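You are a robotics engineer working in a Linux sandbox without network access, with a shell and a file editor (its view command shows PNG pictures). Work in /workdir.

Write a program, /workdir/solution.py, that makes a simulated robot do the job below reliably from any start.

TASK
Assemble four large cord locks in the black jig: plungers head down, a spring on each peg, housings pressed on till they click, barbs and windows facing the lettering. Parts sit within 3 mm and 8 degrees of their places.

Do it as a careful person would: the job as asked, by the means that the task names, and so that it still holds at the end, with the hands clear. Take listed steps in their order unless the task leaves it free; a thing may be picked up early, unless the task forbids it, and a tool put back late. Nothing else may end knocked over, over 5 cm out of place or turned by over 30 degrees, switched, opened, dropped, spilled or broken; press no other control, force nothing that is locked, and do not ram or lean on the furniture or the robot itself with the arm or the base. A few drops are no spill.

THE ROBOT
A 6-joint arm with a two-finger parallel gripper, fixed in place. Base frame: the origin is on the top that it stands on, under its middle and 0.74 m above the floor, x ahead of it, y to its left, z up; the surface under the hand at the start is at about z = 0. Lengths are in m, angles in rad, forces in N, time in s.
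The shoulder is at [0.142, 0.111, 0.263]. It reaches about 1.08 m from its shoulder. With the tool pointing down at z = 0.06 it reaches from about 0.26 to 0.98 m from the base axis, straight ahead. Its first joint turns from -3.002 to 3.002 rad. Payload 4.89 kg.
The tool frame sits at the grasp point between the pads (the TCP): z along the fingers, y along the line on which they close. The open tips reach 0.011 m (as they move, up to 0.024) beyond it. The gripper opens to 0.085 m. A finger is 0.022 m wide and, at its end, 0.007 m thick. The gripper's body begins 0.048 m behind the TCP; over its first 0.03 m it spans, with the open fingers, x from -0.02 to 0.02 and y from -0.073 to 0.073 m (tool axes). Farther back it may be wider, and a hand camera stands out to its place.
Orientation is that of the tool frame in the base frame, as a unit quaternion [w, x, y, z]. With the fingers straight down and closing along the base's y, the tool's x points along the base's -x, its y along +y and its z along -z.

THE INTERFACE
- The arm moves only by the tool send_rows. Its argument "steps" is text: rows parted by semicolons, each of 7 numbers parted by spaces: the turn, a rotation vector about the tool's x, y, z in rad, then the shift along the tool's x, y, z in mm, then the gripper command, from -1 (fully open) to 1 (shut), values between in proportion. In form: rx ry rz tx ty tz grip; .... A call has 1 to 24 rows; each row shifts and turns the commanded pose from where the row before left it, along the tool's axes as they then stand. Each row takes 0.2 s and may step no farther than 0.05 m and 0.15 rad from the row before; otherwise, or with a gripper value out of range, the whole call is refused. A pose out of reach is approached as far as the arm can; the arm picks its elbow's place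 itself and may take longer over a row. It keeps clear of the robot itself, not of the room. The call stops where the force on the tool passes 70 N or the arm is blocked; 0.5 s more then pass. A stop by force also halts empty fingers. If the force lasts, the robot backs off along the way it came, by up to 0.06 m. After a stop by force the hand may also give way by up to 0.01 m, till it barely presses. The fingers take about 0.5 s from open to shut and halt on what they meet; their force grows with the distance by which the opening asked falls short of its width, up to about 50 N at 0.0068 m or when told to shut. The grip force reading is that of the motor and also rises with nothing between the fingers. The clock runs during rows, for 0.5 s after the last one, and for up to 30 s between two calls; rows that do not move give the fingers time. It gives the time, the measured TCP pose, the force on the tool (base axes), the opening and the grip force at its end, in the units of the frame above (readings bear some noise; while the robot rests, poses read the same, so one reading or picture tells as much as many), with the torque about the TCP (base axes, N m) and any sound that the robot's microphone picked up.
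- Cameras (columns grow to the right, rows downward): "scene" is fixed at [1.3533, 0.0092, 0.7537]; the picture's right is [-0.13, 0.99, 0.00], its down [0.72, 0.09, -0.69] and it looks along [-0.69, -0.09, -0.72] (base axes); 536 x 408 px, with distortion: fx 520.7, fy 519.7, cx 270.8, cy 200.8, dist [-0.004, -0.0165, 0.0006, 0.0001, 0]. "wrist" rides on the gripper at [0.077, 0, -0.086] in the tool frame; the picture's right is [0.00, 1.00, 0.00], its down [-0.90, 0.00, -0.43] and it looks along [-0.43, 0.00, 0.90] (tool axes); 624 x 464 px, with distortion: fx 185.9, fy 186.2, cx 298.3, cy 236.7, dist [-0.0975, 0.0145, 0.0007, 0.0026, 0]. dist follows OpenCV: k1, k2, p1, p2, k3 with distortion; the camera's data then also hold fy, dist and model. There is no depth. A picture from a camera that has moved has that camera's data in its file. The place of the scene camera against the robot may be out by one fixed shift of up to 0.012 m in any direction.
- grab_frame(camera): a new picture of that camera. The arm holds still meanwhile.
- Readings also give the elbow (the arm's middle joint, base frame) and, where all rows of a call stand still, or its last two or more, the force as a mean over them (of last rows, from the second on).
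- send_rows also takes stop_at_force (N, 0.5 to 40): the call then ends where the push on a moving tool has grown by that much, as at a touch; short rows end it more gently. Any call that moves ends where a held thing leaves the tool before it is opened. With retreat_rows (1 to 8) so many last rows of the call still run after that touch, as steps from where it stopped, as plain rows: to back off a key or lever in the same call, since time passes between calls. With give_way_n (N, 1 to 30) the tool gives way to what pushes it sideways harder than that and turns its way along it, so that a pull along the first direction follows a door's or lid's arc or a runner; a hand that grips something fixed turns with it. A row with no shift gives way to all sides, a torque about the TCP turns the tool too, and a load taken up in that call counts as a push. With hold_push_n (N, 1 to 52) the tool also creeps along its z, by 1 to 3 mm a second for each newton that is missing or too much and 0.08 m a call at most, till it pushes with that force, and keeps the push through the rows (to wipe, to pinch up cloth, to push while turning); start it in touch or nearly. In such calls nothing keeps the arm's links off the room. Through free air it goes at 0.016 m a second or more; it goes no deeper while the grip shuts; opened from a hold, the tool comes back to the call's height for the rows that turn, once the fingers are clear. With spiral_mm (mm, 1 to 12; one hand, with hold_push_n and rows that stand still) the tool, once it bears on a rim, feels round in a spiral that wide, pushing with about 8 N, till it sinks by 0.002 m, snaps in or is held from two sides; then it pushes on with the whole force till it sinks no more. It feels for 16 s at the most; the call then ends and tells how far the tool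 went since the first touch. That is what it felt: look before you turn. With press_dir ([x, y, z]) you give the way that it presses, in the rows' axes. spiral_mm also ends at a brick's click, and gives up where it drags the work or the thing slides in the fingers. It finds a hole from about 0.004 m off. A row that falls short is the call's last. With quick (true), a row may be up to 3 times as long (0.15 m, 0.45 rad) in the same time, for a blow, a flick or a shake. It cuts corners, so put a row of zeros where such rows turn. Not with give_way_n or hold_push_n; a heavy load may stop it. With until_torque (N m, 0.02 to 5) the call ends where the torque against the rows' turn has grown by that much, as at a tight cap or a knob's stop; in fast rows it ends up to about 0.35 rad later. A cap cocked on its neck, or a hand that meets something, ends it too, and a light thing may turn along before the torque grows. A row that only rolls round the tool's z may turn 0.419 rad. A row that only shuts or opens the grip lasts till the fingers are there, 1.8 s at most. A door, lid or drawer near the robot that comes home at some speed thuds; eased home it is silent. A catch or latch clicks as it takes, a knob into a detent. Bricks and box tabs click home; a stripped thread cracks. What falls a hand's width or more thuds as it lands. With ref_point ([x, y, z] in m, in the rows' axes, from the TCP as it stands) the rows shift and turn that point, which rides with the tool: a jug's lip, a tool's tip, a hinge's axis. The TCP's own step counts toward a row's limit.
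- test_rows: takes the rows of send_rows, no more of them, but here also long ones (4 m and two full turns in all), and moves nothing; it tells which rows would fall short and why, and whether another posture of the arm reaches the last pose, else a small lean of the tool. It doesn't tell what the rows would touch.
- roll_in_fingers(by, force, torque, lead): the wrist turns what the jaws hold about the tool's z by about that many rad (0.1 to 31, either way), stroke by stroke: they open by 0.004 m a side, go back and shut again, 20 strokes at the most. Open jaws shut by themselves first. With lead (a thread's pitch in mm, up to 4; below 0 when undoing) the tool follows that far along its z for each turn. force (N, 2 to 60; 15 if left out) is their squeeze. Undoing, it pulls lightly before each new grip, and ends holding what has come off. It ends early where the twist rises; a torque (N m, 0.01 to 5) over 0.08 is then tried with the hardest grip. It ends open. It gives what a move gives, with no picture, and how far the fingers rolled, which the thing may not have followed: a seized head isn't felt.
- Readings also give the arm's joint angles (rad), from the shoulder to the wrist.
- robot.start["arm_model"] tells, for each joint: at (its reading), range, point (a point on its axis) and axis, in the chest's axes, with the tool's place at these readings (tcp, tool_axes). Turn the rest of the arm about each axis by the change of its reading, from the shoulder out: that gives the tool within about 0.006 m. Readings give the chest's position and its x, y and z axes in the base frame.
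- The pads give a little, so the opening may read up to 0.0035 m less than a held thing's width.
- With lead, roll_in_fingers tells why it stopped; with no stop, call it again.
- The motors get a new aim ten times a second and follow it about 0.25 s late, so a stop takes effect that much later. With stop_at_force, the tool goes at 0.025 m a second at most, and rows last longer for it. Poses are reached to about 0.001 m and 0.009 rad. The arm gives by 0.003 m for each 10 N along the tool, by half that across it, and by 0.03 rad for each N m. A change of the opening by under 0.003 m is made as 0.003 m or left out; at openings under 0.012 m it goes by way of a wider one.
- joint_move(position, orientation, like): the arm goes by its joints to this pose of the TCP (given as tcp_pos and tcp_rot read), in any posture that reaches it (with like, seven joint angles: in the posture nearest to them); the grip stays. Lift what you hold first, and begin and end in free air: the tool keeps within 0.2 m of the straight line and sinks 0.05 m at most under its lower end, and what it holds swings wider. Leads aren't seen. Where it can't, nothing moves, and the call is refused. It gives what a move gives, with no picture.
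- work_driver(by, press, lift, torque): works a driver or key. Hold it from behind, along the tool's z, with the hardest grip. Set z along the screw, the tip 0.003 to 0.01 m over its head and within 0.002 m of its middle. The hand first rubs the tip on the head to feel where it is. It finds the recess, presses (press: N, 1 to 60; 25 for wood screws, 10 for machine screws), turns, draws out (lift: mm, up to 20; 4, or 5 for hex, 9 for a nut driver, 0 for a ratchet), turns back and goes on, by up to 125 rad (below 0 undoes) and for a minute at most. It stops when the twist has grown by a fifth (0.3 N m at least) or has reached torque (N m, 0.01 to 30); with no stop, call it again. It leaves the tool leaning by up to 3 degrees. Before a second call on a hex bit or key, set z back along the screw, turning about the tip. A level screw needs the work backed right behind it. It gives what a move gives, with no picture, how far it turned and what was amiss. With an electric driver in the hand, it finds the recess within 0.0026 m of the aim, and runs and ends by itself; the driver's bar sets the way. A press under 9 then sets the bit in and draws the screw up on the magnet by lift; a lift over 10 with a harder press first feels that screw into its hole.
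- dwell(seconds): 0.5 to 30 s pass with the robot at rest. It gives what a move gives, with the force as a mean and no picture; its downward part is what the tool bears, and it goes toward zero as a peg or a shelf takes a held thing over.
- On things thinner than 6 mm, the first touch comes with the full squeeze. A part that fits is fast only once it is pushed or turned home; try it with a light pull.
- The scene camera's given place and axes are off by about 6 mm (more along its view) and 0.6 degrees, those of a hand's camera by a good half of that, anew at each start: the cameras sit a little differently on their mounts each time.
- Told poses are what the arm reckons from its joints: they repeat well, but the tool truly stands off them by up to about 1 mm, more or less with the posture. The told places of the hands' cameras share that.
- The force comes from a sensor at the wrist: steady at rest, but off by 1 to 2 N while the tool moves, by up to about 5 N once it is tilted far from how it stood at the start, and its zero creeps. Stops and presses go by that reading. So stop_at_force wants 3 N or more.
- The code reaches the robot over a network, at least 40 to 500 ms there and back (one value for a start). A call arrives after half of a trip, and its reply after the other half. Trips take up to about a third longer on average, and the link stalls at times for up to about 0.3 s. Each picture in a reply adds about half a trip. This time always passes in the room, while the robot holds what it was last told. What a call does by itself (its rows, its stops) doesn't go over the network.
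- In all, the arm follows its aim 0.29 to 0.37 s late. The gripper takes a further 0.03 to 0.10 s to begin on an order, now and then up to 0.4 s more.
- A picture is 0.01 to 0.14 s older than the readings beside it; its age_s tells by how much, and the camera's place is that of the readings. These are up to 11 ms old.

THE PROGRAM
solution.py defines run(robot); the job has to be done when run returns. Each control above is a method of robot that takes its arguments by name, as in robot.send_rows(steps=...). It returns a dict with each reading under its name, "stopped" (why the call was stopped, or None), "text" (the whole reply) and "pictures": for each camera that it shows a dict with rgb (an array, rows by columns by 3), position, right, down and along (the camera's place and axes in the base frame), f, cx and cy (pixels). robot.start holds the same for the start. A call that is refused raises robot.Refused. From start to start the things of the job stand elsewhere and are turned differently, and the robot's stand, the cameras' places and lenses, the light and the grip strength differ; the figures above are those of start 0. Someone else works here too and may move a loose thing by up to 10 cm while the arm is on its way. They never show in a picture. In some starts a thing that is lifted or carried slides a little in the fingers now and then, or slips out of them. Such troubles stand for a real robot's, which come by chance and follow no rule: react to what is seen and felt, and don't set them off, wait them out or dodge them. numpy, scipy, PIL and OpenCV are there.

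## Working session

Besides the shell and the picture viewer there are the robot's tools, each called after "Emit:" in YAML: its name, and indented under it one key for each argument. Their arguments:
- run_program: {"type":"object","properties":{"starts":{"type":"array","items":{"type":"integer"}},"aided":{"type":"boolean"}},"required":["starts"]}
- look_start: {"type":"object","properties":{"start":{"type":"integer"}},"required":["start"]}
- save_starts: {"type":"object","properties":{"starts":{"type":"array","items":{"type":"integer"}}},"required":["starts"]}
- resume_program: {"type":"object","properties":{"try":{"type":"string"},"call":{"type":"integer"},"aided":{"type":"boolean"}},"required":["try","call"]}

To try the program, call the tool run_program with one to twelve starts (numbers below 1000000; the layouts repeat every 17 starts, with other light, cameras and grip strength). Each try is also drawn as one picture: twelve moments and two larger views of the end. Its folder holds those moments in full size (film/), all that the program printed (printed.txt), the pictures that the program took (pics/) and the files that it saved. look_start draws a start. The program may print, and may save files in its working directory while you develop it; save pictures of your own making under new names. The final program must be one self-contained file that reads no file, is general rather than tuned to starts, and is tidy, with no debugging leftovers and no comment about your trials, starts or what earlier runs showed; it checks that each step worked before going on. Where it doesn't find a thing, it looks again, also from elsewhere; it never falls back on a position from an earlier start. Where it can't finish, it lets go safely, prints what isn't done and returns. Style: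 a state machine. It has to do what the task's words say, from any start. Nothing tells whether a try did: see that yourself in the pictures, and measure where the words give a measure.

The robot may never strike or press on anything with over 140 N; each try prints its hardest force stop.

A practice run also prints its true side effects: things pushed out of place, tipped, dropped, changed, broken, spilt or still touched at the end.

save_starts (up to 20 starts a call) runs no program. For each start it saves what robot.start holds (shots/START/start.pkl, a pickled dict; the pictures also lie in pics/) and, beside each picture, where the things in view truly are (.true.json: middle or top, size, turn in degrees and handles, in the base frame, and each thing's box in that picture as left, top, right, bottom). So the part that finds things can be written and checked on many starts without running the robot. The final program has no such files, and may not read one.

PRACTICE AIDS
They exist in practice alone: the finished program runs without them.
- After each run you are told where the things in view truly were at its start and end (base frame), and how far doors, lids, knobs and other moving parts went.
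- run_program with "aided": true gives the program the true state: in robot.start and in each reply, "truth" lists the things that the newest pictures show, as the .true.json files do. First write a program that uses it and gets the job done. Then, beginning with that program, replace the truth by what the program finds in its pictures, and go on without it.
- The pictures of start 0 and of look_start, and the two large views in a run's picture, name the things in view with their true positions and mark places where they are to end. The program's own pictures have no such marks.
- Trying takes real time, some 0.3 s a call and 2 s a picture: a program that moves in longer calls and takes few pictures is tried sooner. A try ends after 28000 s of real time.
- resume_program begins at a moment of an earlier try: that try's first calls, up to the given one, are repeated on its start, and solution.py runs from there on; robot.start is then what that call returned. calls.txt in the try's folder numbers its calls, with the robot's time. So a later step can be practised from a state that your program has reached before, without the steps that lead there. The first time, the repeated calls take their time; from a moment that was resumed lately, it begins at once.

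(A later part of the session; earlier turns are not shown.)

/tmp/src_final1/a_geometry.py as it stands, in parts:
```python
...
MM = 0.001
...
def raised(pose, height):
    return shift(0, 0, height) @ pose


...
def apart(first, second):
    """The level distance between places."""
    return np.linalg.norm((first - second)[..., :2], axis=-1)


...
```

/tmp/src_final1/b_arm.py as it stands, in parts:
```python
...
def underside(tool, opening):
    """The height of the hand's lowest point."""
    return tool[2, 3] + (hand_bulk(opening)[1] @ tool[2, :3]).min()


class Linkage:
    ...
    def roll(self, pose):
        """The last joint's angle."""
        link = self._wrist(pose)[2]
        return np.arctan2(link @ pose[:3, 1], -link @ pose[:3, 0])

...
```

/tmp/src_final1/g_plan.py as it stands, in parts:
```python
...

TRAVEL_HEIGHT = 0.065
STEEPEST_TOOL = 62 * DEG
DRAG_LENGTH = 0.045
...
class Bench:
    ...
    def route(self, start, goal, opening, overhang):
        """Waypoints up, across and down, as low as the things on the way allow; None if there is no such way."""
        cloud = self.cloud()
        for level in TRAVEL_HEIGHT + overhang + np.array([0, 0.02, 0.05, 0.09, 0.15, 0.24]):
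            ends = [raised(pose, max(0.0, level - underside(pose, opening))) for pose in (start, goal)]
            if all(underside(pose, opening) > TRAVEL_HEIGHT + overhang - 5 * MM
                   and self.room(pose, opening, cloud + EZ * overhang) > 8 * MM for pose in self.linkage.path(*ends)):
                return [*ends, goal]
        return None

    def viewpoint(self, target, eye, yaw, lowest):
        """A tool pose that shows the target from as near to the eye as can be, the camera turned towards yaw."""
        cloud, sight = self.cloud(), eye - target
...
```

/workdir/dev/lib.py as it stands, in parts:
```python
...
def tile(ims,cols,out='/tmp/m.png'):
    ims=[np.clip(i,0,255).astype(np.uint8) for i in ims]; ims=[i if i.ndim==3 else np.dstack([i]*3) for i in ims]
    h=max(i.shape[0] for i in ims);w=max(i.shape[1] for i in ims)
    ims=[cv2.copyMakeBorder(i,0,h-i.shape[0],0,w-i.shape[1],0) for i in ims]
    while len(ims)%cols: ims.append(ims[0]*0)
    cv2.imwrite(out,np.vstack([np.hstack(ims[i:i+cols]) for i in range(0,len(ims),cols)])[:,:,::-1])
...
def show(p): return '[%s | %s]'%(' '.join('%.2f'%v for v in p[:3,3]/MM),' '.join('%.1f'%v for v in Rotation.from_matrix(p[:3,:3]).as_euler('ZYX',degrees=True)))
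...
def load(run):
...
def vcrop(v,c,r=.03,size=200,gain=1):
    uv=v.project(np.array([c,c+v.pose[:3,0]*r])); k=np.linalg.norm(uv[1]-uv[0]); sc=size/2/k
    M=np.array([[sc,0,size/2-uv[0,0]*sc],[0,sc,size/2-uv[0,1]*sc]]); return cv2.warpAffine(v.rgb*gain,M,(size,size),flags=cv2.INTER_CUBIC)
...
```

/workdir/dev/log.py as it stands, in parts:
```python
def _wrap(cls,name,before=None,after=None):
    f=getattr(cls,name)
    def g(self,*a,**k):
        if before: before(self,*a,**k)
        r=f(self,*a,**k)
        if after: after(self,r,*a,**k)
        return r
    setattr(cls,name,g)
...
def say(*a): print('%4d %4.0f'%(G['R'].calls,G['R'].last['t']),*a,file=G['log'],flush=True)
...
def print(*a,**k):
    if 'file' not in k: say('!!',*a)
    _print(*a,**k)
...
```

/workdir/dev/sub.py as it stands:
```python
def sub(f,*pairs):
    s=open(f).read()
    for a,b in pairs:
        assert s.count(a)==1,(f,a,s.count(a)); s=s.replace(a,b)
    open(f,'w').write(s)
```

```bash
cd /workdir; sed -n 1,14p src/g_plan.py; python - <<'E'
exec(open('dev/sub.py').read())
sub('src/g_plan.py',
('''TRAVEL_HEIGHT = 0.065
''','''TRAVEL_HEIGHT, CARRY_HEIGHT = 0.065, 0.034
'''),
('''        """Waypoints up, across and down, as low as the things on the way allow; None if there is no such way."""
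        cloud = self.cloud()
        for level in TRAVEL_HEIGHT + overhang + np.array([0, 0.02, 0.05, 0.09, 0.15, 0.24]):
            ends = [raised(pose, max(0.0, level - underside(pose, opening))) for pose in (start, goal)]
            if all(underside(pose, opening) > TRAVEL_HEIGHT + overhang - 5 * MM
''','''        """Waypoints up, across and down, as low as the things on the way allow; None if there is no such way.

        Across open table a part is carried extra low: the less it can fall, the less far it can roll.
        """
        cloud, line = self.cloud(), np.linspace(start[:3, 3], goal[:3, 3], 16)
        open_way = (apart(cloud[cloud[:, 2] > CARRY_HEIGHT - 5 * MM, None], line) > 0.06).all()
        lowest = overhang + (CARRY_HEIGHT if overhang and open_way else TRAVEL_HEIGHT)
        for level in lowest + np.array([0, 0.01, 0.02, 0.05, 0.09, 0.15, 0.24]):
            ends = [raised(pose, max(0.0, level - underside(pose, opening))) for pose in (start, goal)]
            if all(underside(pose, opening) > lowest - 5 * MM
'''))
E
grep -n "def apart" -A4 src/a_geometry.py; grep -n "def underside" -A5 src/*.py; cat dev/x_slip.py
```

```text
# ---------------------------------------------------------------- planning among the things

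TRAVEL_HEIGHT = 0.065
STEEPEST_TOOL = 62 * DEG
DRAG_LENGTH = 0.045
AMPLE_ROOM = 4 * MM


@dataclass
class Grasp:
    """A way to hold a part: its pose in the tool frame, and from where the hand comes."""
    held: np.ndarray
    width: float
    away: np.ndarray
74:def apart(first, second):
75-    """The level distance between places."""
76-    return np.linalg.norm((first - second)[..., :2], axis=-1)
77-
78-
src/b_arm.py:36:def underside(tool, opening):
src/b_arm.py-37-    """The height of the hand's lowest point."""
src/b_arm.py-38-    return tool[2, 3] + (hand_bulk(opening)[1] @ tool[2, :3]).min()
src/b_arm.py-39-
src/b_arm.py-40-
src/b_arm.py-41-class Linkage:

SETBACKS=22; MAXCALLS=3800
_S=dict(on=False,n=0,rng=np.random.default_rng())
_ct=Worker.carry_to
def _carry(w,t):
    _S.update(on=True,w=w)
    try: return _ct(w,t)
    finally: _S['on']=False
Worker.carry_to=_carry
_sr=Rec.send_rows
def _rows(s,**k):
    rows=k['steps'].split('; ')
    if not(_S['on'] and _S['n']<7 and len(rows)>3 and _S['rng'].random()<.013*len(rows)): return _sr(s,**k)
    i=_S['rng'].integers(1,len(rows)); w=_S['w']; _S['n']+=1; g=1-2*min(w.arm.width+.012,.085)/.085
    _sr(s,steps='; '.join(rows[:i]+[' '.join(r.split()[:6])+' %.3f'%g for r in rows[i:i+3]]))
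    r=dict(_sr(s,steps='0 0 0 0 0 0 1')); r['stopped']='forced drop: the held thing left the tool'
    say('DROP',w.load[0].shape.name,'at',carry(inverse(w.bench.jig.pose),r['tcp_pos'])/MM); return r
Rec.send_rows=_rows
```

```bash
cd /workdir; python - <<'E'
exec(open('dev/sub.py').read())
sub('src/g_plan.py',
('''        open_way = (apart(cloud[cloud[:, 2] > CARRY_HEIGHT - 5 * MM, None], line) > 0.06).all()
        lowest = overhang + (CARRY_HEIGHT if overhang and open_way else TRAVEL_HEIGHT)
        for level in lowest + np.array([0, 0.01, 0.02, 0.05, 0.09, 0.15, 0.24]):
''','''        carried_low = overhang and (apart(cloud[cloud[:, 2] > CARRY_HEIGHT - 5 * MM, None], line) > 0.06).all()
        lowest = overhang + (CARRY_HEIGHT if carried_low else TRAVEL_HEIGHT)
        for level in lowest + np.array([0, 0.02, 0.05, 0.09, 0.15, 0.24]):
'''))
E
cat >> dev/log.py <<'E'
_wrap(Bench,'route',after=lambda b,r,s,g,o,ov:say('   route under %.0f %.0f'%(underside(r[0],o)/MM,underside(r[1],o)/MM),'len %.0f'%(apart(s[:3,3],g[:3,3])/MM)) if ov and r else 0)
E
sed -n 200,218p src/g_plan.py; ./mk.sh
```

```text
        return min([room] + [box.distance(local).min() for box in boxes if len(local)])

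    def route(self, start, goal, opening, overhang):
        """Waypoints up, across and down, as low as the things on the way allow; None if there is no such way.

        Across open table a part is carried extra low: the less it can fall, the less far it can roll.
        """
        cloud, line = self.cloud(), np.linspace(start[:3, 3], goal[:3, 3], 16)
        carried_low = overhang and (apart(cloud[cloud[:, 2] > CARRY_HEIGHT - 5 * MM, None], line) > 0.06).all()
        lowest = overhang + (CARRY_HEIGHT if carried_low else TRAVEL_HEIGHT)
        for level in lowest + np.array([0, 0.02, 0.05, 0.09, 0.15, 0.24]):
            ends = [raised(pose, max(0.0, level - underside(pose, opening))) for pose in (start, goal)]
            if all(underside(pose, opening) > lowest - 5 * MM
                   and self.room(pose, opening, cloud + EZ * overhang) > 8 * MM for pose in self.linkage.path(*ends)):
                return [*ends, goal]
        return None

    def viewpoint(self, target, eye, yaw, lowest):
        """A tool pose that shows the target from as near to the eye as can be, the camera turned towards yaw."""
2556 solution.py
```

Emit:
run_program:
  starts: [151,152,153,154,155,156]
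  aided: false

```text
start 151: the program ran to its end; ended at 2040 s after 959 calls; force stops 0; side effects: none; picture: runs/067_start151/film.png
truly, at the start (base frame, m): large lock plunger middle [0.896, -0.309, 0.012], turned -38.0 degrees; large lock plunger middle [0.701, -0.277, 0.012], turned 160.0 degrees; large lock plunger middle [0.934, -0.138, 0.012], turned 18.0 degrees; large lock plunger middle [0.808, -0.299, 0.012], turned 20.0 degrees; large lock housing middle [0.499, -0.266, 0.007], turned 26.0 degrees; large lock housing middle [0.85, -0.208, 0.007], turned -29.0 degrees; large lock housing middle [0.561, -0.097, 0.007], turned -168.0 degrees; large lock housing middle [0.617, -0.06, 0.013], turned -99.0 degrees; spring rack middle [0.502, -0.182, 0.011], turned 175.0 degrees; plunger rack middle [0.719, -0.086, 0.007], turned 176.0 degrees; yellow drawcord middle [0.365, -0.178, 0.003]; yellow cord tip middle [0.385, -0.264, 0.006], turned 180.0 degrees; housing rack middle [0.653, -0.335, 0.011], turned 180.0 degrees; yellow cord tip middle [0.344, -0.264, 0.006], turned -180.0 degrees; red drawcord middle [0.278, -0.178, 0.003]; red cord tip middle [0.299, -0.264, 0.006], turned 180.0 degrees
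truly, at the end (base frame, m): large lock plunger middle [0.731, -0.245, 0.028], turned -180.0 degrees; large lock housing middle [0.731, -0.245, 0.037], turned 179.0 degrees; large lock housing middle [0.678, -0.245, 0.037], turned 180.0 degrees; large lock housing middle [0.627, -0.245, 0.037], turned -180.0 degrees; large lock housing middle [0.575, -0.245, 0.037], turned -180.0 degrees; plunger rack middle [0.719, -0.086, 0.007], turned 176.0 degrees; spring rack middle [0.503, -0.182, 0.011], turned 175.0 degrees; housing rack middle [0.653, -0.335, 0.011], turned 180.0 degrees; yellow cord tip middle [0.385, -0.264, 0.006], turned 180.0 degrees; leaflet middle [0.675, -0.479, 0.133], turned 175.0 degrees; yellow drawcord middle [0.365, -0.178, 0.003]; red drawcord middle [0.278, -0.178, 0.003]
fit: stopped above the jig
inspect: the housing is not where it was seen
clicked 4 setbacks 2 cpu 196
calls 959 pics 237 t 2040

start 152: the program crashed; ended at 5029 s after 2202 calls; force stops 0; side effects: none; picture: runs/067_start152/film.png
truly, at the start (base frame, m): large lock plunger middle [0.829, -0.278, 0.012], turned -13.0 degrees; large lock plunger middle [0.516, -0.059, 0.012], turned -146.0 degrees; large lock plunger middle [0.519, -0.201, 0.012], turned 19.0 degrees; large lock plunger middle [0.625, -0.119, 0.012], turned 61.0 degrees; large lock housing middle [0.447, -0.337, 0.007], turned -26.0 degrees; large lock housing middle [0.789, -0.148, 0.007], turned -5.0 degrees; large lock housing middle [0.559, -0.336, 0.007], turned -178.0 degrees; large lock housing middle [0.555, -0.137, 0.007], turned 179.0 degrees; red cord tip middle [0.299, -0.314, 0.006], turned 180.0 degrees; red cord tip middle [0.258, -0.314, 0.006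], turned -180.0 degrees; yellow cord tip middle [0.344, -0.314, 0.006], turned -180.0 degrees; white cord tip middle [0.213, -0.314, 0.006], turned 180.0 degrees; yellow cord tip middle [0.385, -0.314, 0.006], turned 180.0 degrees; white cord tip middle [0.172, -0.314, 0.006], turned -180.0 degrees; blue cord tip middle [0.126, -0.314, 0.006], turned 180.0 degrees; red drawcord middle [0.278, -0.228, 0.003]
truly, at the end (base frame, m): large lock plunger middle [0.731, -0.295, 0.028], turned -180.0 degrees; large lock plunger middle [0.627, -0.295, 0.028], turned -180.0 degrees; large lock plunger middle [0.679, -0.295, 0.028], turned -180.0 degrees; large lock plunger middle [0.575, -0.295, 0.028], turned -180.0 degrees; large lock spring middle [0.731, -0.296, 0.039], turned 90.0 degrees; large lock housing middle [0.447, -0.337, 0.007], turned -26.0 degrees; large lock housing middle [0.789, -0.148, 0.007], turned -5.0 degrees; large lock housing middle [0.559, -0.336, 0.007], turned -178.0 degrees; large lock housing middle [0.555, -0.137, 0.007], turned 179.0 degrees; plunger rack middle [0.703, -0.178, 0.007], turned 179.0 degrees; housing rack middle [0.653, -0.385, 0.011], turned 180.0 degrees; leaflet middle [0.759, -0.537, 0.133], turned 174.0 degrees; spring rack middle [0.586, -0.252, 0.011], turned -177.0 degrees
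spring is not in the fingers as it should be
move: the spring is not in the fingers as it should be
move: the spring is not in the fingers as it should be
move: the spring is not in the fingers as it should be
move: the spring is not in the fingers as it should be
move: the spring is not in the fingers as it should be
move: the spring is not in the fingers as it should be
move: the spring is not in the fingers as it should be
clicked 0 setbacks 12 cpu 439
calls 2202 pics 683 t 5028
Traceback (most recent call last):
  File "solution.py", line 2551, in run
    try: job.run()
         ~~~~~~~^^
  File "solution.py", line 2252, in run
    state = getattr(self, state.name.lower())()
  File "solution.py", line 2511, in g
    r=f(self,*a,**k)
  File "solution.py", line 2511, in g
    r=f(self,*a,**k)
  File "solution.py", line 2285, in survey
    views = worker.overview(wide=self.vain_surveys not in (0, 2))
  File "solution.py", line 1878, in overview
    views += self.look_in_area((x, y, 0), (0, 0, 0.235), 0 if x < 0.15 else 150)
             ~~~~~~~~~~~~~~~~~^^^^^^^^^^^^^^^^^^^^^^^^^^^^^^^^^^^^^^^^^^^^^^^^^^
  File "solution.py", line 1829, in look_in_area
    return self.look(carry(self.area, target), self.area[:3, :3] @ sight, heading(self.area) + yaw * DEG)
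           ~~~~~~~~~^^^^^^^^^^^^^^^^^^^^^^^^^^^^^^^^^^^^^^^^^^^^^^^^^^^^^^^^^^^^^^^^^^^^^^^^^^^^^^^^^^^^^
  File "solution.py", line 1825, in look
    self.go(stops)
    ~~~~~~~^^^^^^^
  File "solution.py", line 1799, in go
    if not self.arm.move(*stops, rest=2) and not self.arm.fell_short:
           ~~~~~~~~~~~~~^^^^^^^^^^^^^^^^
  File "solution.py", line 292, in move
    return self.follow(poses + [start] * rest)
           ~~~~~~~~~~~^^^^^^^^^^^^^^^^^^^^^^^^
  File "solution.py", line 2511, in g
    r=f(self,*a,**k)
  File "solution.py", line 278, in follow
    self._send(batch, **options)
    ~~~~~~~~~~^^^^^^^^^^^^^^^^^^
  File "solution.py", line 266, in _send
    self.reading = self.robot.send_rows(steps="; ".join(rows), **options)
                   ~~~~~~~~~~~~~~~~~~~~^^^^^^^^^^^^^^^^^^^^^^^^^^^^^^^^^^
  File "solution.py", line 2495, in send_rows
    if s.calls>MAXCALLS: raise RuntimeError('call cap')
                         ^^^^^^^^^^^^^^^^^^^^^^^^^^^^^^
RuntimeError: call cap

start 153: the program ran to its end; ended at 1981 s after 1030 calls; force stops 0; side effects: none; picture: runs/067_start153/film.png
truly, at the start (base frame, m): large lock plunger middle [0.851, -0.18, 0.012], turned -144.0 degrees; large lock plunger middle [0.866, 0.027, 0.012], turned -42.0 degrees; large lock plunger middle [0.741, -0.105, 0.012], turned 2.0 degrees; large lock plunger middle [0.943, -0.121, 0.012], turned -125.0 degrees; large lock housing middle [0.769, 0.043, 0.007], turned 9.0 degrees; large lock housing middle [0.694, 0.0, 0.007], turned -161.0 degrees; large lock housing middle [0.924, -0.182, 0.007], turned -148.0 degrees; large lock housing middle [0.51, -0.013, 0.007], turned 140.0 degrees; yellow drawcord middle [0.464, -0.077, 0.003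]; yellow cord tip middle [0.484, -0.164, 0.006], turned -180.0 degrees; yellow cord tip middle [0.442, -0.164, 0.006], turned -180.0 degrees; spring rack middle [0.609, -0.077, 0.011], turned -178.0 degrees; red cord tip middle [0.398, -0.164, 0.006], turned -180.0 degrees; red drawcord middle [0.377, -0.077, 0.003]; red cord tip middle [0.356, -0.164, 0.006], turned -180.0 degrees; white cord tip middle [0.312, -0.164, 0.006], turned -180.0 degrees
truly, at the end (base frame, m): large lock housing middle [0.777, -0.145, 0.037], turned 180.0 degrees; large lock housing middle [0.674, -0.145, 0.037], turned 180.0 degrees; large lock housing middle [0.83, -0.145, 0.037], turned -180.0 degrees; large lock housing middle [0.726, -0.145, 0.037], turned -180.0 degrees; plunger rack middle [0.856, -0.05, 0.007], turned -180.0 degrees; spring rack middle [0.612, -0.077, 0.011], turned -178.0 degrees; housing rack middle [0.751, -0.235, 0.011], turned -180.0 degrees; yellow drawcord middle [0.464, -0.077, 0.003]; leaflet middle [0.839, -0.397, 0.133], turned 174.0 degrees; red drawcord middle [0.377, -0.077, 0.003]
move: the part has slipped from the fingers
fit: the part has slipped from the fingers
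fit: the part has slipped from the fingers
clicked 4 setbacks 3 cpu 142
calls 1030 pics 223 t 1981

start 154: the program ran to its end; ended at 1458 s after 731 calls; force stops 0; side effects: none; picture: runs/067_start154/film.png
truly, at the start (base frame, m): large lock plunger middle [0.686, -0.331, 0.012], turned -51.0 degrees; large lock plunger middle [0.603, -0.244, 0.012], turned 68.0 degrees; large lock plunger middle [0.912, -0.241, 0.012], turned 144.0 degrees; large lock plunger middle [0.778, -0.158, 0.012], turned -126.0 degrees; large lock housing middle [0.578, -0.303, 0.007], turned 81.0 degrees; large lock housing middle [0.885, -0.159, 0.007], turned 87.0 degrees; large lock housing middle [0.505, -0.118, 0.009], turned -47.0 degrees; large lock housing middle [0.582, -0.182, 0.007], turned 93.0 degrees; yellow cord tip middle [0.484, -0.214, 0.006], turned -180.0 degrees; yellow drawcord middle [0.464, -0.127, 0.003]; yellow cord tip middle [0.442, -0.214, 0.006], turned -180.0 degrees; spring rack middle [0.719, -0.013, 0.011], turned 166.0 degrees; red cord tip middle [0.398, -0.214, 0.006], turned -180.0 degrees; housing rack middle [0.751, -0.285, 0.011], turned -180.0 degrees; red drawcord middle [0.377, -0.127, 0.003]; red cord tip middle [0.356, -0.214, 0.006], turned -180.0 degrees
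truly, at the end (base frame, m): large lock housing middle [0.83, -0.195, 0.037], turned -180.0 degrees; large lock housing middle [0.777, -0.195, 0.037], turned -180.0 degrees; large lock housing middle [0.673, -0.195, 0.037], turned -180.0 degrees; large lock housing middle [0.725, -0.195, 0.037], turned 180.0 degrees; spring rack middle [0.718, -0.013, 0.011], turned 166.0 degrees; plunger rack middle [0.856, -0.1, 0.007], turned -180.0 degrees; housing rack middle [0.751, -0.285, 0.011], turned -180.0 degrees; yellow cord tip middle [0.484, -0.214, 0.006], turned -180.0 degrees; yellow drawcord middle [0.464, -0.127, 0.003]; leaflet middle [0.773, -0.461, 0.133], turned 180.0 degrees; yellow cord tip middle [0.442, -0.214, 0.006], turned -180.0 degrees; red cord tip middle [0.398, -0.214, 0.006], turned -180.0 degrees; red drawcord middle [0.377, -0.127, 0.003]; red cord tip middle [0.356, -0.214, 0.006], turned -180.0 degrees
clicked 4 setbacks 0 cpu 87
calls 731 pics 152 t 1458

start 155: the program ran to its end; ended at 1840 s after 894 calls; force stops 0; side effects: none; picture: runs/067_start155/film.png
truly, at the start (base frame, m): large lock plunger middle [0.794, -0.33, 0.012], turned -42.0 degrees; large lock plunger middle [0.639, 0.046, 0.012], turned 155.0 degrees; large lock spring middle [0.604, -0.111, 0.023], turned 179.0 degrees; large lock plunger middle [0.611, -0.24, 0.012], turned 57.0 degrees; large lock spring middle [0.566, -0.11, 0.023], turned 179.0 degrees; large lock plunger middle [0.811, 0.023, 0.012], turned 84.0 degrees; large lock spring middle [0.528, -0.109, 0.023], turned 179.0 degrees; large lock housing middle [0.716, -0.025, 0.007], turned -161.0 degrees; large lock housing middle [0.745, -0.157, 0.007], turned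 164.0 degrees; large lock housing middle [0.589, -0.051, 0.007], turned -43.0 degrees; large lock housing middle [0.602, -0.144, 0.007], turned 175.0 degrees; leaflet middle [0.713, -0.469, 0.133], turned 180.0 degrees; yellow cord tip middle [0.435, -0.214, 0.006], turned 180.0 degrees; yellow cord tip middle [0.394, -0.214, 0.006], turned -180.0 degrees; red cord tip middle [0.349, -0.214, 0.006], turned 180.0 degrees; red cord tip middle [0.308, -0.214, 0.006], turned -180.0 degrees
truly, at the end (base frame, m): large lock housing middle [0.729, -0.195, 0.037], turned 180.0 degrees; large lock housing middle [0.781, -0.195, 0.037], turned -180.0 degrees; large lock housing middle [0.625, -0.195, 0.037], turned -180.0 degrees; large lock housing middle [0.676, -0.195, 0.037], turned -180.0 degrees; plunger rack middle [0.808, -0.1, 0.007], turned 180.0 degrees; spring rack middle [0.585, -0.11, 0.011], turned 179.0 degrees; housing rack middle [0.703, -0.285, 0.011], turned 180.0 degrees; yellow cord tip middle [0.435, -0.214, 0.006], turned 180.0 degrees; yellow drawcord middle [0.415, -0.128, 0.003]; yellow cord tip middle [0.394, -0.214, 0.006], turned -180.0 degrees; leaflet middle [0.713, -0.469, 0.133], turned 180.0 degrees; red drawcord middle [0.328, -0.128, 0.003]
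inspect: the housing is not where it was seen
clicked 4 setbacks 1 cpu 103
calls 894 pics 193 t 1840

start 156: the program ran to its end; ended at 1607 s after 806 calls; force stops 0; side effects: none; picture: runs/067_start156/film.png
truly, at the start (base frame, m): large lock plunger middle [0.949, 0.012, 0.012], turned 123.0 degrees; large lock plunger middle [0.773, -0.005, 0.012], turned -64.0 degrees; large lock plunger middle [0.774, -0.093, 0.012], turned 145.0 degrees; large lock plunger middle [0.959, -0.204, 0.012], turned 132.0 degrees; large lock housing middle [0.906, -0.202, 0.012], turned 116.0 degrees; large lock housing middle [0.883, -0.166, 0.007], turned 84.0 degrees; large lock housing middle [0.541, -0.141, 0.007], turned 134.0 degrees; large lock housing middle [0.786, -0.284, 0.007], turned -64.0 degrees; yellow cord tip middle [0.394, -0.164, 0.006], turned -180.0 degrees; yellow cord tip middle [0.435, -0.164, 0.006], turned 180.0 degrees; red cord tip middle [0.349, -0.164, 0.006], turned 180.0 degrees; red cord tip middle [0.308, -0.164, 0.006], turned -180.0 degrees; yellow drawcord middle [0.415, -0.078, 0.003]; white cord tip middle [0.263, -0.164, 0.006], turned 180.0 degrees; red drawcord middle [0.328, -0.078, 0.003]; white cord tip middle [0.222, -0.164, 0.006], turned -180.0 degrees
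truly, at the end (base frame, m): large lock housing middle [0.729, -0.145, 0.037], turned 180.0 degrees; large lock housing middle [0.624, -0.145, 0.037], turned 180.0 degrees; large lock housing middle [0.781, -0.145, 0.037], turned 180.0 degrees; large lock housing middle [0.677, -0.145, 0.037], turned 180.0 degrees; plunger rack middle [0.808, -0.05, 0.007], turned 180.0 degrees; spring rack middle [0.562, -0.027, 0.011], turned 174.0 degrees; housing rack middle [0.791, -0.215, 0.011], turned 176.0 degrees; yellow drawcord middle [0.415, -0.078, 0.003]; leaflet middle [0.713, -0.419, 0.133], turned 180.0 degrees; red drawcord middle [0.328, -0.078, 0.003]
clicked 4 setbacks 0 cpu 88
calls 806 pics 158 t 1607
```

```bash
cd /workdir; grep -v "seated\|route\|feel left\|== re\|== surv" runs/067_start152/log.txt | cut -c1-210 | sed -n 18,110p
```

```text
 150  338 [('s', 0.9, 529, -256), ('s', 0.9, 567, -254), ('s', 0.9, 605, -252), ('s', 0.9, 643, -250), ('h', 0.89, 447, -338), ('h', 0.84, 789, -149), ('h', 0.84, 559, -337), ('p', 0.72, 604, -220), ('h', 0.83,
 168  382 insp plunger [603.7 -219.3 3.1 | 34.0 0.0 90.0] 0.83 lead 0.0 gr 0 no truth
 174  404 insp plunger [516.0 -59.0 10.9 | -146.0 0.0 0.0] 0.80 lead 1.9 gr 0 no truth
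 174  404 == fit 2 plunger
 174  404 pick w6.5 o18.5 tilt 0 camz 0.00 held [0.0 0.0 27.5 | 0.0 0.0 180.0] under 14.1
 178  413    there True 0.73 [0.08 0.01 0.01]
 235  546 [('s', 0.9, 529, -256), ('s', 0.9, 567, -254), ('s', 0.9, 605, -252), ('s', 0.9, 643, -250), ('h', 0.82, 789, -149), ('h', 0.84, 555, -138), ('h', 0.87, 447, -337), ('p', 0.73, 604, -220), ('h', 0.85,
 242  575 insp plunger [603.7 -219.3 3.1 | 34.2 0.0 90.0] 0.81 lead 0.0 gr 0 no truth
 242  575 == drag 3 plunger
 248  605    push 4 under 5.7 [ 0.8 -1.   2.8] None
 259  629 insp plunger [564.8 -196.1 3.1 | 34.5 0.0 90.0] 0.81 lead 0.0 gr 0 no truth
 259  629 == move 3 plunger
 259  629 pick w31.6 o43.6 tilt 0 camz 0.00 held [2.0 0.0 21.0 | 90.0 0.0 -90.0] under 1.1
 263  641    there True 0.72 [-0.14 -0.37 -0.  ]
 285  690 insp plunger [465.9 -186.2 3.1 | 39.9 0.0 90.0] 0.81 lead 0.0 gr 0 no truth
 285  690 == move 3 plunger
 285  690 pick w31.6 o43.6 tilt 55 camz 0.82 held [-6.6 -0.0 24.7 | 90.0 0.0 -145.0] under 0.5
 290  703    there True 0.89 [-0.14 -0.12 -0.  ]
 318  767 insp plunger [465.8 -187.6 11.1 | -179.5 0.0 0.0] 0.76 lead 2.4 gr 0 no truth
 318  767 == fit 3 plunger
 318  767 pick w6.5 o18.5 tilt 0 camz 0.00 held [0.0 0.0 27.5 | 0.0 0.0 180.0] under 14.4
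 322  777    there True 0.83 [ 0.1  -0.13  0.01]
 356  847 insp spring [529.4 -255.4 23.0 | 92.8 0.0 0.0] 0.90 lead 2.7 gr 14 no truth
 356  847 == fit 0 spring
 356  847 pick w4.3 o16.3 tilt 0 camz 0.00 held [0.0 0.0 25.2 | 180.0 0.0 180.0] under 24.0
 403  939 insp spring [567.8 -253.6 23.0 | 92.9 0.0 0.0] 0.90 lead 3.0 gr 14 no truth
 403  939 == fit 1 spring
 403  939 pick w4.3 o16.3 tilt 0 camz 0.00 held [0.0 0.0 25.2 | 180.0 0.0 180.0] under 24.0
 444 1020 insp spring [605.1 -251.6 23.0 | 93.0 0.0 0.0] 0.90 lead 5.8 gr 14 no truth
 444 1020 == fit 2 spring
 444 1020 pick w4.3 o16.3 tilt 0 camz 0.00 held [0.0 0.0 25.2 | 180.0 0.0 180.0] under 24.0
 484 1100 insp spring [642.8 -249.5 23.0 | 93.1 0.0 0.0] 0.90 lead 2.5 gr 14 no truth
 484 1100 == fit 3 spring
 484 1100 pick w4.3 o16.3 tilt 0 camz 0.00 held [0.0 0.0 25.2 | 180.0 0.0 180.0] under 24.0
 493 1123    STOP stopped in row 11: the held thing left the tool; the commanded pose is now the measured one [] w 0.0 None
 493 1123 !! fit: the part has slipped from the fingers
 517 1164 [('h', 0.88, 447, -338), ('h', 0.85, 789, -149), ('h', 0.86, 559, -337), ('h', 0.82, 555, -137), ('s', 0.3, 571, -279)]
 517 1164 == clear 3 spring
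 528 1199 insp NONE for spring [570.7 -279.2 31.0 | 0.0 0.0 0.0] 0.30
 624 1400 [('h', 0.81, 789, -149), ('h', 0.84, 555, -138), ('h', 0.86, 447, -338), ('h', 0.85, 559, -337)]
 666 1491 [('h', 0.89, 447, -337), ('h', 0.82, 789, -149), ('h', 0.85, 555, -137), ('h', 0.89, 559, -336), ('s', 0.31, 629, -294)]
 676 1527 insp NONE for spring [628.6 -294.0 43.8 | -0.9 90.0 0.0] 0.31
 738 1667 [('h', 0.83, 789, -149), ('h', 0.82, 555, -137), ('h', 0.87, 447, -337), ('h', 0.88, 559, -336), ('s', 0.56, 676, -274), ('s', 0.52, 386, -328), ('s', 0.5, 299, -328), ('s', 0.48, 344, -328), ('s', 0.
 750 1717 insp NONE for spring [676.3 -273.6 13.2 | 0.4 90.0 0.0] 0.56
 757 1733 insp spring [385.9 -326.8 8.8 | 88.5 90.0 0.0] 0.46 lead 1.2 gr 0 no truth
 757 1733 == move 3 spring
 757 1733 pick w4.3 o16.3 tilt 35 camz -0.57 held [0.9 0.0 25.1 | 0.0 -55.0 180.0] under 3.8
 764 1754 !! move: the spring is not in the fingers as it should be
 833 1903 [('h', 0.82, 789, -149), ('h', 0.88, 447, -338), ('h', 0.82, 555, -137), ('h', 0.88, 559, -337), ('s', 0.55, 677, -273), ('s', 0.46, 386, -328), ('s', 0.4, 258, -328), ('s', 0.36, 300, -328), ('s', 0.
 913 2082 insp NONE for spring [676.5 -273.0 13.8 | 0.4 90.0 0.0] 0.55
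 927 2126 insp NONE for spring [773.6 -294.6 2.5 | 0.0 0.0 0.0] 0.36
 934 2145 insp spring [386.4 -326.8 8.3 | 89.7 90.0 0.0] 0.52 lead 5.1 gr 0 no truth
 934 2145 == move 3 spring
 934 2145 pick w4.3 o16.3 tilt 35 camz -0.57 held [2.4 0.0 25.9 | 0.0 -55.0 180.0] under 4.7
 941 2166 !! move: the spring is not in the fingers as it should be
1010 2315 [('h', 0.82, 789, -149), ('h', 0.87, 447, -338), ('h', 0.82, 555, -137), ('h', 0.88, 559, -336), ('s', 0.56, 676, -273), ('s', 0.54, 652, -274), ('s', 0.49, 299, -328), ('s', 0.49, 344, -328), ('s', 0
1078 2462 insp spring [634.2 -272.3 2.2 | 0.3 90.0 0.0] 0.55 lead 1.8 gr 0 no truth
1078 2462 == clear 3 spring
1090 2506 insp NONE for spring [676.4 -273.4 13.2 | 0.6 90.0 0.0] 0.56
1097 2522 insp spring [343.8 -327.6 7.1 | 89.1 38.5 0.0] 0.56 lead 1.8 gr 0 no truth
1097 2522 == move 3 spring
1097 2522 pick w4.3 o16.3 tilt 0 camz 0.00 held [3.1 -0.0 24.2 | 180.0 -38.5 180.0] under 7.0
1103 2540 !! move: the spring is not in the fingers as it should be
1171 2688 [('h', 0.81, 789, -149), ('h', 0.87, 447, -338), ('h', 0.82, 555, -137), ('h', 0.89, 559, -337), ('s', 0.61, 258, -328), ('s', 0.56, 677, -272), ('s', 0.52, 387, -328), ('s', 0.49, 344, -328), ('s', 0
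1237 2837 insp spring [257.7 -327.8 9.2 | 87.8 46.7 0.0] 0.65 lead 1.9 gr 0 no truth
1237 2837 == move 3 spring
1237 2837 pick w4.3 o16.3 tilt 0 camz -0.00 held [0.6 0.0 23.7 | 180.0 -46.7 180.0] under 8.6
1243 2855 !! move: the spring is not in the fingers as it should be
1311 3003 [('h', 0.8, 789, -149), ('h', 0.87, 447, -338), ('h', 0.83, 555, -137), ('h', 0.89, 559, -337), ('s', 0.55, 677, -273), ('s', 0.51, 387, -328), ('s', 0.5, 344, -328), ('s', 0.39, 299, -329), ('s', 0.3
1379 3153 insp spring [343.7 -328.2 6.0 | 89.0 37.9 0.0] 0.55 lead 5.5 gr 0 no truth
1379 3153 == move 3 spring
1379 3153 pick w4.3 o16.3 tilt 0 camz 0.00 held [-3.4 0.0 24.2 | -180.0 -37.9 -180.0] under 6.0
1385 3171 !! move: the spring is not in the fingers as it should be
1453 3317 [('h', 0.81, 789, -149), ('h', 0.87, 447, -337), ('h', 0.83, 555, -137), ('h', 0.88, 559, -337), ('s', 0.58, 259, -328), ('s', 0.57, 299, -329), ('s', 0.55, 677, -273), ('s', 0.5, 387, -328), ('s', 0.
1526 3478 insp spring [299.5 -327.1 6.2 | 89.1 37.6 0.0] 0.58 lead 1.8 gr 0 no truth
1526 3478 == move 3 spring
1526 3478 pick w4.3 o16.3 tilt 0 camz 0.00 held [-1.9 0.0 24.2 | -180.0 -37.6 -180.0] under 6.1
1534 3499 !! move: the spring is not in the fingers as it should be
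1602 3645 [('h', 0.8, 789, -149), ('h', 0.86, 447, -337), ('h', 0.82, 555, -137), ('h', 0.89, 559, -337), ('s', 0.56, 676, -273), ('s', 0.52, 299, -329), ('s', 0.51, 387, -328), ('s', 0.47, 344, -328), ('s', 0.
1670 3795 insp spring [300.0 -326.5 5.7 | 88.6 22.6 0.0] 0.51 lead 2.3 gr 0 no truth
1670 3795 == move 3 spring
1670 3795 pick w4.3 o16.3 tilt 12 camz 0.21 held [5.2 0.0 24.4 | 0.0 -34.6 180.0] under 2.5
1676 3814 !! move: the spring is not in the fingers as it should be
1744 3960 [('h', 0.8, 789, -149), ('h', 0.88, 447, -338), ('h', 0.83, 555, -137), ('h', 0.89, 559, -337), ('s', 0.56, 676, -273), ('s', 0.54, 258, -329), ('s', 0.53, 652, -274), ('s', 0.5, 387, -328), ('s', 0.4
1816 4120 insp spring [634.0 -272.3 2.2 | 0.3 90.0 0.0] 0.57 lead 2.6 gr 0 no truth
1816 4120 == clear 3 spring
1828 4166 insp NONE for spring [676.3 -272.9 14.1 | 0.5 90.0 0.0] 0.56
1835 4185 insp spring [258.8 -327.4 9.7 | 87.9 90.0 0.0] 0.59 lead 2.6 gr 0 no truth
1835 4185 == move 3 spring
1835 4185 pick w4.3 o16.3 tilt 12 camz 0.21 held [1.9 -0.0 24.1 | 0.0 78.0 180.0] under 6.8
1841 4211 !! move: the spring is not in the fingers as it should be
1909 4358 [('h', 0.81, 789, -149), ('h', 0.88, 447, -338), ('h', 0.82, 555, -137), ('h', 0.89, 559, -336), ('s', 0.56, 677, -273), ('s', 0.53, 652, -274), ('s', 0.5, 344, -328), ('s', 0.43, 724, -294), ('s', 0.
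1915 4391 == clear 0 spring
```

View /workdir/runs/067_start152/film.png

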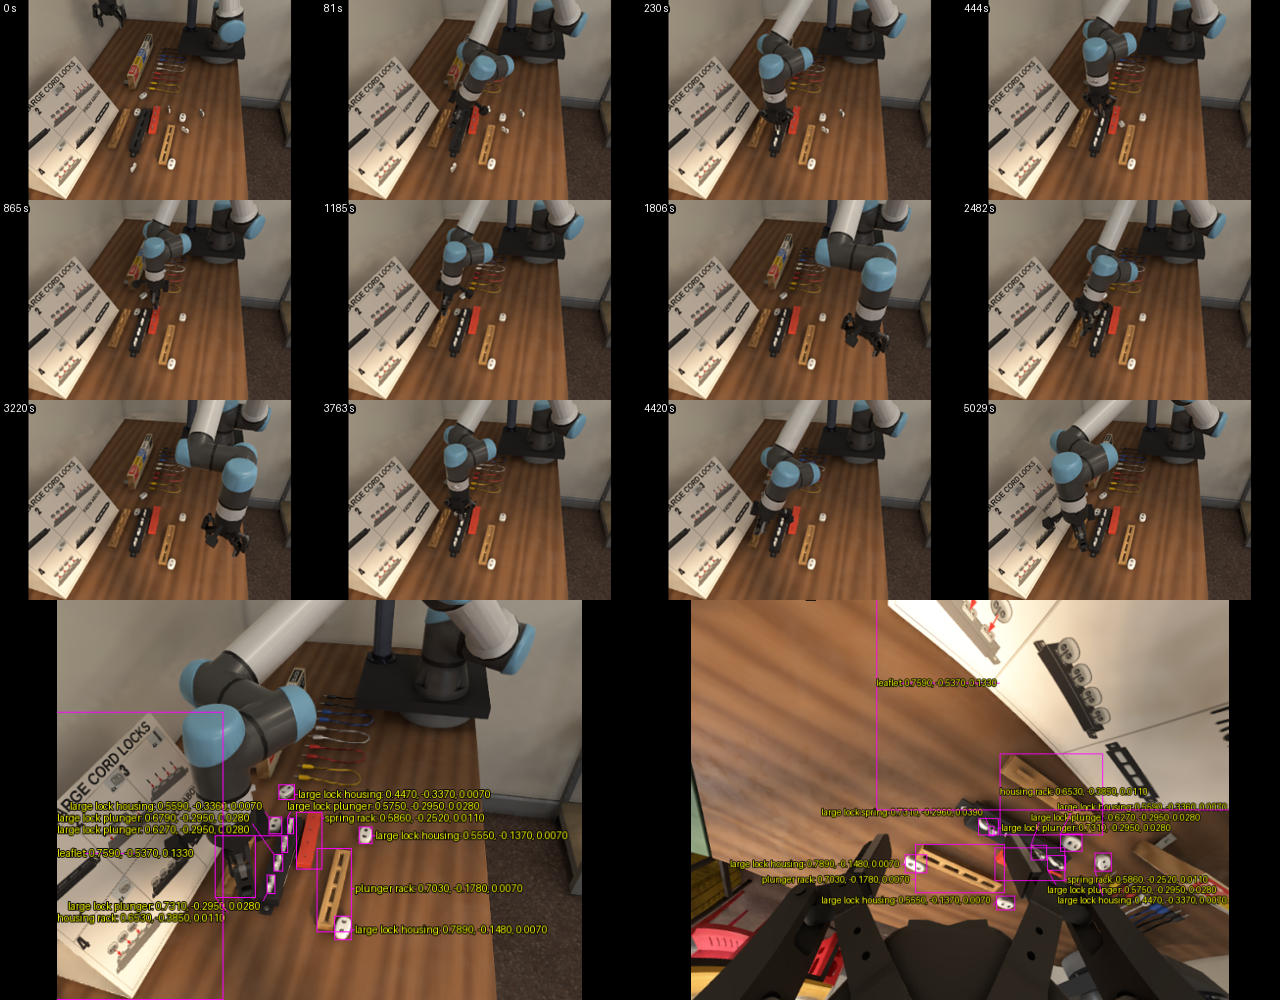

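```bash
cd /workdir; cat > /tmp/t.py <<'E'
exec(open('/workdir/dev/lib.py').read())
d=load('067_start152'); S=d['shots']
keep=[x for x in S if x['call']<60 or 490<x['call']<530 or 1070<x['call']<1100 or 1808<x['call']<1818 or 1900<x['call']<1930]
for x in keep: x.pop('view')
d['shots']=keep; d.pop('m'); import os; os.makedirs('/workdir/runs/x152',exist_ok=True); pickle.dump(d,open('/workdir/runs/x152/data.pkl','wb'))
d=load('x152'); print([(x['name'],x['call']) for x in d['shots'] if x['call']>1000]); print(show(d['jig']))
c=np.array([.634,-.272,.002])
V=[x for x in d['shots'] if 1070<x['call']<=1078 or 1808<x['call']<=1816]
tile([vcrop(x['view'],c,.05,400) for x in V][:8],4)
E
python /tmp/t.py; sed -n 1,200p src/f_springs.py
```

```text
[('check1052', 1072), ('inspect1072', 1074), ('inspect1072', 1076), ('inspect1072', 1078), ('clear1078', 1080), ('clear1078', 1082), ('clear1078', 1084), ('clear1078', 1087), ('clear1078', 1090), ('inspect1090', 1093), ('inspect1090', 1095), ('inspect1090', 1097), ('check1790', 1810), ('inspect1810', 1812), ('inspect1810', 1814), ('inspect1810', 1816), ('survey1846', 1901), ('survey1846', 1903), ('survey1846', 1905), ('survey1846', 1907), ('survey1846', 1909), ('check1909', 1911), ('check1909', 1913), ('check1909', 1915), ('clear1915', 1917), ('clear1915', 1919), ('clear1915', 1921), ('clear1915', 1923), ('clear1915', 1926)]
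[653.34 -295.40 0.00 | -179.7 0.0 0.0]
class SteelPatch:
    """What the views show of thin grey things around a point, each on a small screen across its line of sight."""

    def __init__(self, centre, views, boxes):
        self.centre, self.screens = centre, []
        views = sorted((view for view in views if np.isfinite(view.look_up("steel", centre[None], boxes)[0])),
                       key=lambda view: np.linalg.norm(view.eye - centre))
        for view in views[:4]:
            sight = unit(centre - view.eye)
            across = unit(np.cross(sight, EX))
            axes = np.array([across, np.cross(sight, across)])
            pixel = np.linalg.norm(centre - view.eye) / view.focal[0]
            window = lattice((-0.024,) * 2, (0.024,) * 2, max(0.7 * pixel, 0.6 * MM)).reshape(-1, 2)
            steel = view.look_up("steel", centre + window @ axes)
            known = np.isfinite(steel)
            self.screens.append((view.eye, axes, window[known], steel[known], pixel + 0.3 * MM))

    def compare(self, place, axis):
        """For each screen: what it shows, what such a spring would cover, and the distance from its axis."""
        radius, _, half_length = SPRING.half
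        for eye, axes, window, steel, blur in self.screens:
            rays = place + np.outer((-1, 1), half_length * axis) - eye
            a, b = rays @ axes.T * np.linalg.norm(self.centre - eye) / (rays @ unit(self.centre - eye))[:, None]
            reach = max(np.linalg.norm(b - a) / 2 - radius * (1 - abs(axis @ unit(place - eye))), 0.0)
            offset, along = window - (a + b) / 2, unit(b - a)
            distance = np.linalg.norm(offset - np.clip(offset @ along, -reach, reach)[:, None] * along, axis=1)
            yield steel, ramp(radius - distance, -blur, blur), distance

    def merit(self, place, axis):
        shares = [np.minimum(steel, cover)[distance < 8 * MM].sum() / (np.maximum(steel, cover)[distance < 8 * MM].sum() + 1)
                  for steel, cover, distance in self.compare(place, axis)]
        return (np.mean(shares) + min(shares)) / 2

    def refine(self, place, axis, free):
        """Moves the spring onto the pictures; of its three shifts and three turns, only the free ones change."""
        def placed(values):
            step = np.zeros(6)
            step[free] = values - 10
            return place + step[:3] * MM, turn(step[3:] * 0.1)[:3, :3] @ axis

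        def residuals(values):
            return np.concatenate([cover - steel for steel, cover, _ in self.compare(*placed(values))])

        return placed(least_squares(residuals, np.full(len(free), 10.0), method="lm", diff_step=0.005, max_nfev=70).x)

    def level_fit(self, guesses, height, floors):
        """The best of the guesses, refined, and set on a floor if it is near one."""
        place, axis = max(guesses, key=lambda guess: self.merit(*guess))
        turns = [] if axis[2] else [5]
        place, axis = self.refine(place, axis, [0, 1, 2] + turns)
        level = min(np.add(floors, height), key=lambda level: abs(level - place[2]))
        return self.refine(np.r_[place[:2], level], axis, [0, 1] + turns) if abs(level - place[2]) < 3 * MM else (place, axis)

    def best_spring(self, floors):
        """The spring that explains the patch best: standing, lying or, if that is clearly better, leaning."""
        standing = [(self.centre - EZ * drop * MM, EZ) for drop in (0, 3, 6, 9)]
        lying = [(self.centre + axis * slide * MM, axis) for yaw in np.arange(0, 180, 15) * DEG
                 for axis in [turn(EZ * yaw)[:3, 0]] for slide in (-5, 0, 5)]
        fits = [self.level_fit(standing, SPRING.half[2], floors), self.level_fit(lying, SPRING.half[0], floors)]
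        rated = [(self.merit(*fit), *fit) for fit in fits]
        for place, axis in [self.refine(*fit, list(range(6))) for fit in fits]:
            if 0.1 < abs(axis[2]) < 0.96:
                rated.append((self.merit(place, axis) - 0.06, place, axis * np.sign(axis[2])))
        merit, place, axis = max(rated, key=lambda entry: entry[0])
        return Thing(SPRING, on_table(*place[:2], np.arctan2(axis[1], axis[0]), place[2]) @ turn(EY * slant(axis)), merit=merit)


def steel_map(plan, views, bench):
    """For each cell, how much the views agree on something thin and grey above it, and at what height."""
    known = bench.fitted + [part for part in bench.loose if (bench.on_pin(part) if part.shape is SPRING else part.merit > LIKELY)]
    for view in views:
        view.mark_steel([box for part in known for box in part.boxes()])
    floor, boxes = bench.floor(plan), bench.boxes()
    heights = np.array([floor + height for height in np.array([2, 8, 15]) * MM])
    levels = []
    for height in heights:
        least, mean = np.nan_to_num(mosaic(views, "steel", plan.at(height[..., None]), boxes))
        levels.append(cv2.GaussianBlur(least * 0.7 + mean * 0.3, (0, 0), 1.3 * MM / plan.pitch))
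    steel = np.max(levels, 0) * bench.open_table(plan, 0.0)
    return steel, np.take_along_axis(heights, np.argmax(levels, 0)[None], 0)[0]


def find_springs(plan, views, bench, count, fixtures=0.0):
    """The likeliest springs that are off their pins, at most so many. Fixtures is a steel map of what to overlook."""
    steel, heights = steel_map(plan, views, bench)
    steel -= fixtures
    found = []
    for _ in range(count):
        cell = np.unravel_index(steel.argmax(), steel.shape)
        if steel[cell] < 0.25:
            break
        steel[apart(plan.points, plan.points[cell]) < 11 * MM] = 0
        patch = SteelPatch(plan.points[cell] + EZ * heights[cell], views, bench.boxes())
        if len(patch.screens) > 1:
            found.append(patch.best_spring(bench.floors_near(patch.centre, 6 * MM)))
    found.sort(key=lambda spring: -spring.merit)
    return [spring for index, spring in enumerate(found) if spring.merit > 0.25 and -2 * MM < spring.place[2] < 0.05
            and not bench.on_pin(spring) and all(apart(spring.place, other.place) > 8 * MM for other in found[:index])]


def pin_is_bare(place, views):
    """Whether the views lack the pale column that a spring at this place would raise above its pin."""
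    contrasts = []
    for view in views:
        sight = place - view.eye
        if unit(sight)[2] > -0.95 and np.linalg.norm(sight) < 0.36:
            across = np.outer((-5.5, -1, 0, 1, 5.5), unit(np.cross(sight, EZ)))
            white = view.look_up("white", place + (np.linspace(4.5, 8, 5)[:, None, None] * EZ + across) * MM).mean(0)
            contrasts += [white[1:4].mean() - white[[0, 4]].max()] if np.isfinite(white).all() else []
    return bool(contrasts) and np.median(contrasts) < 0.3
```

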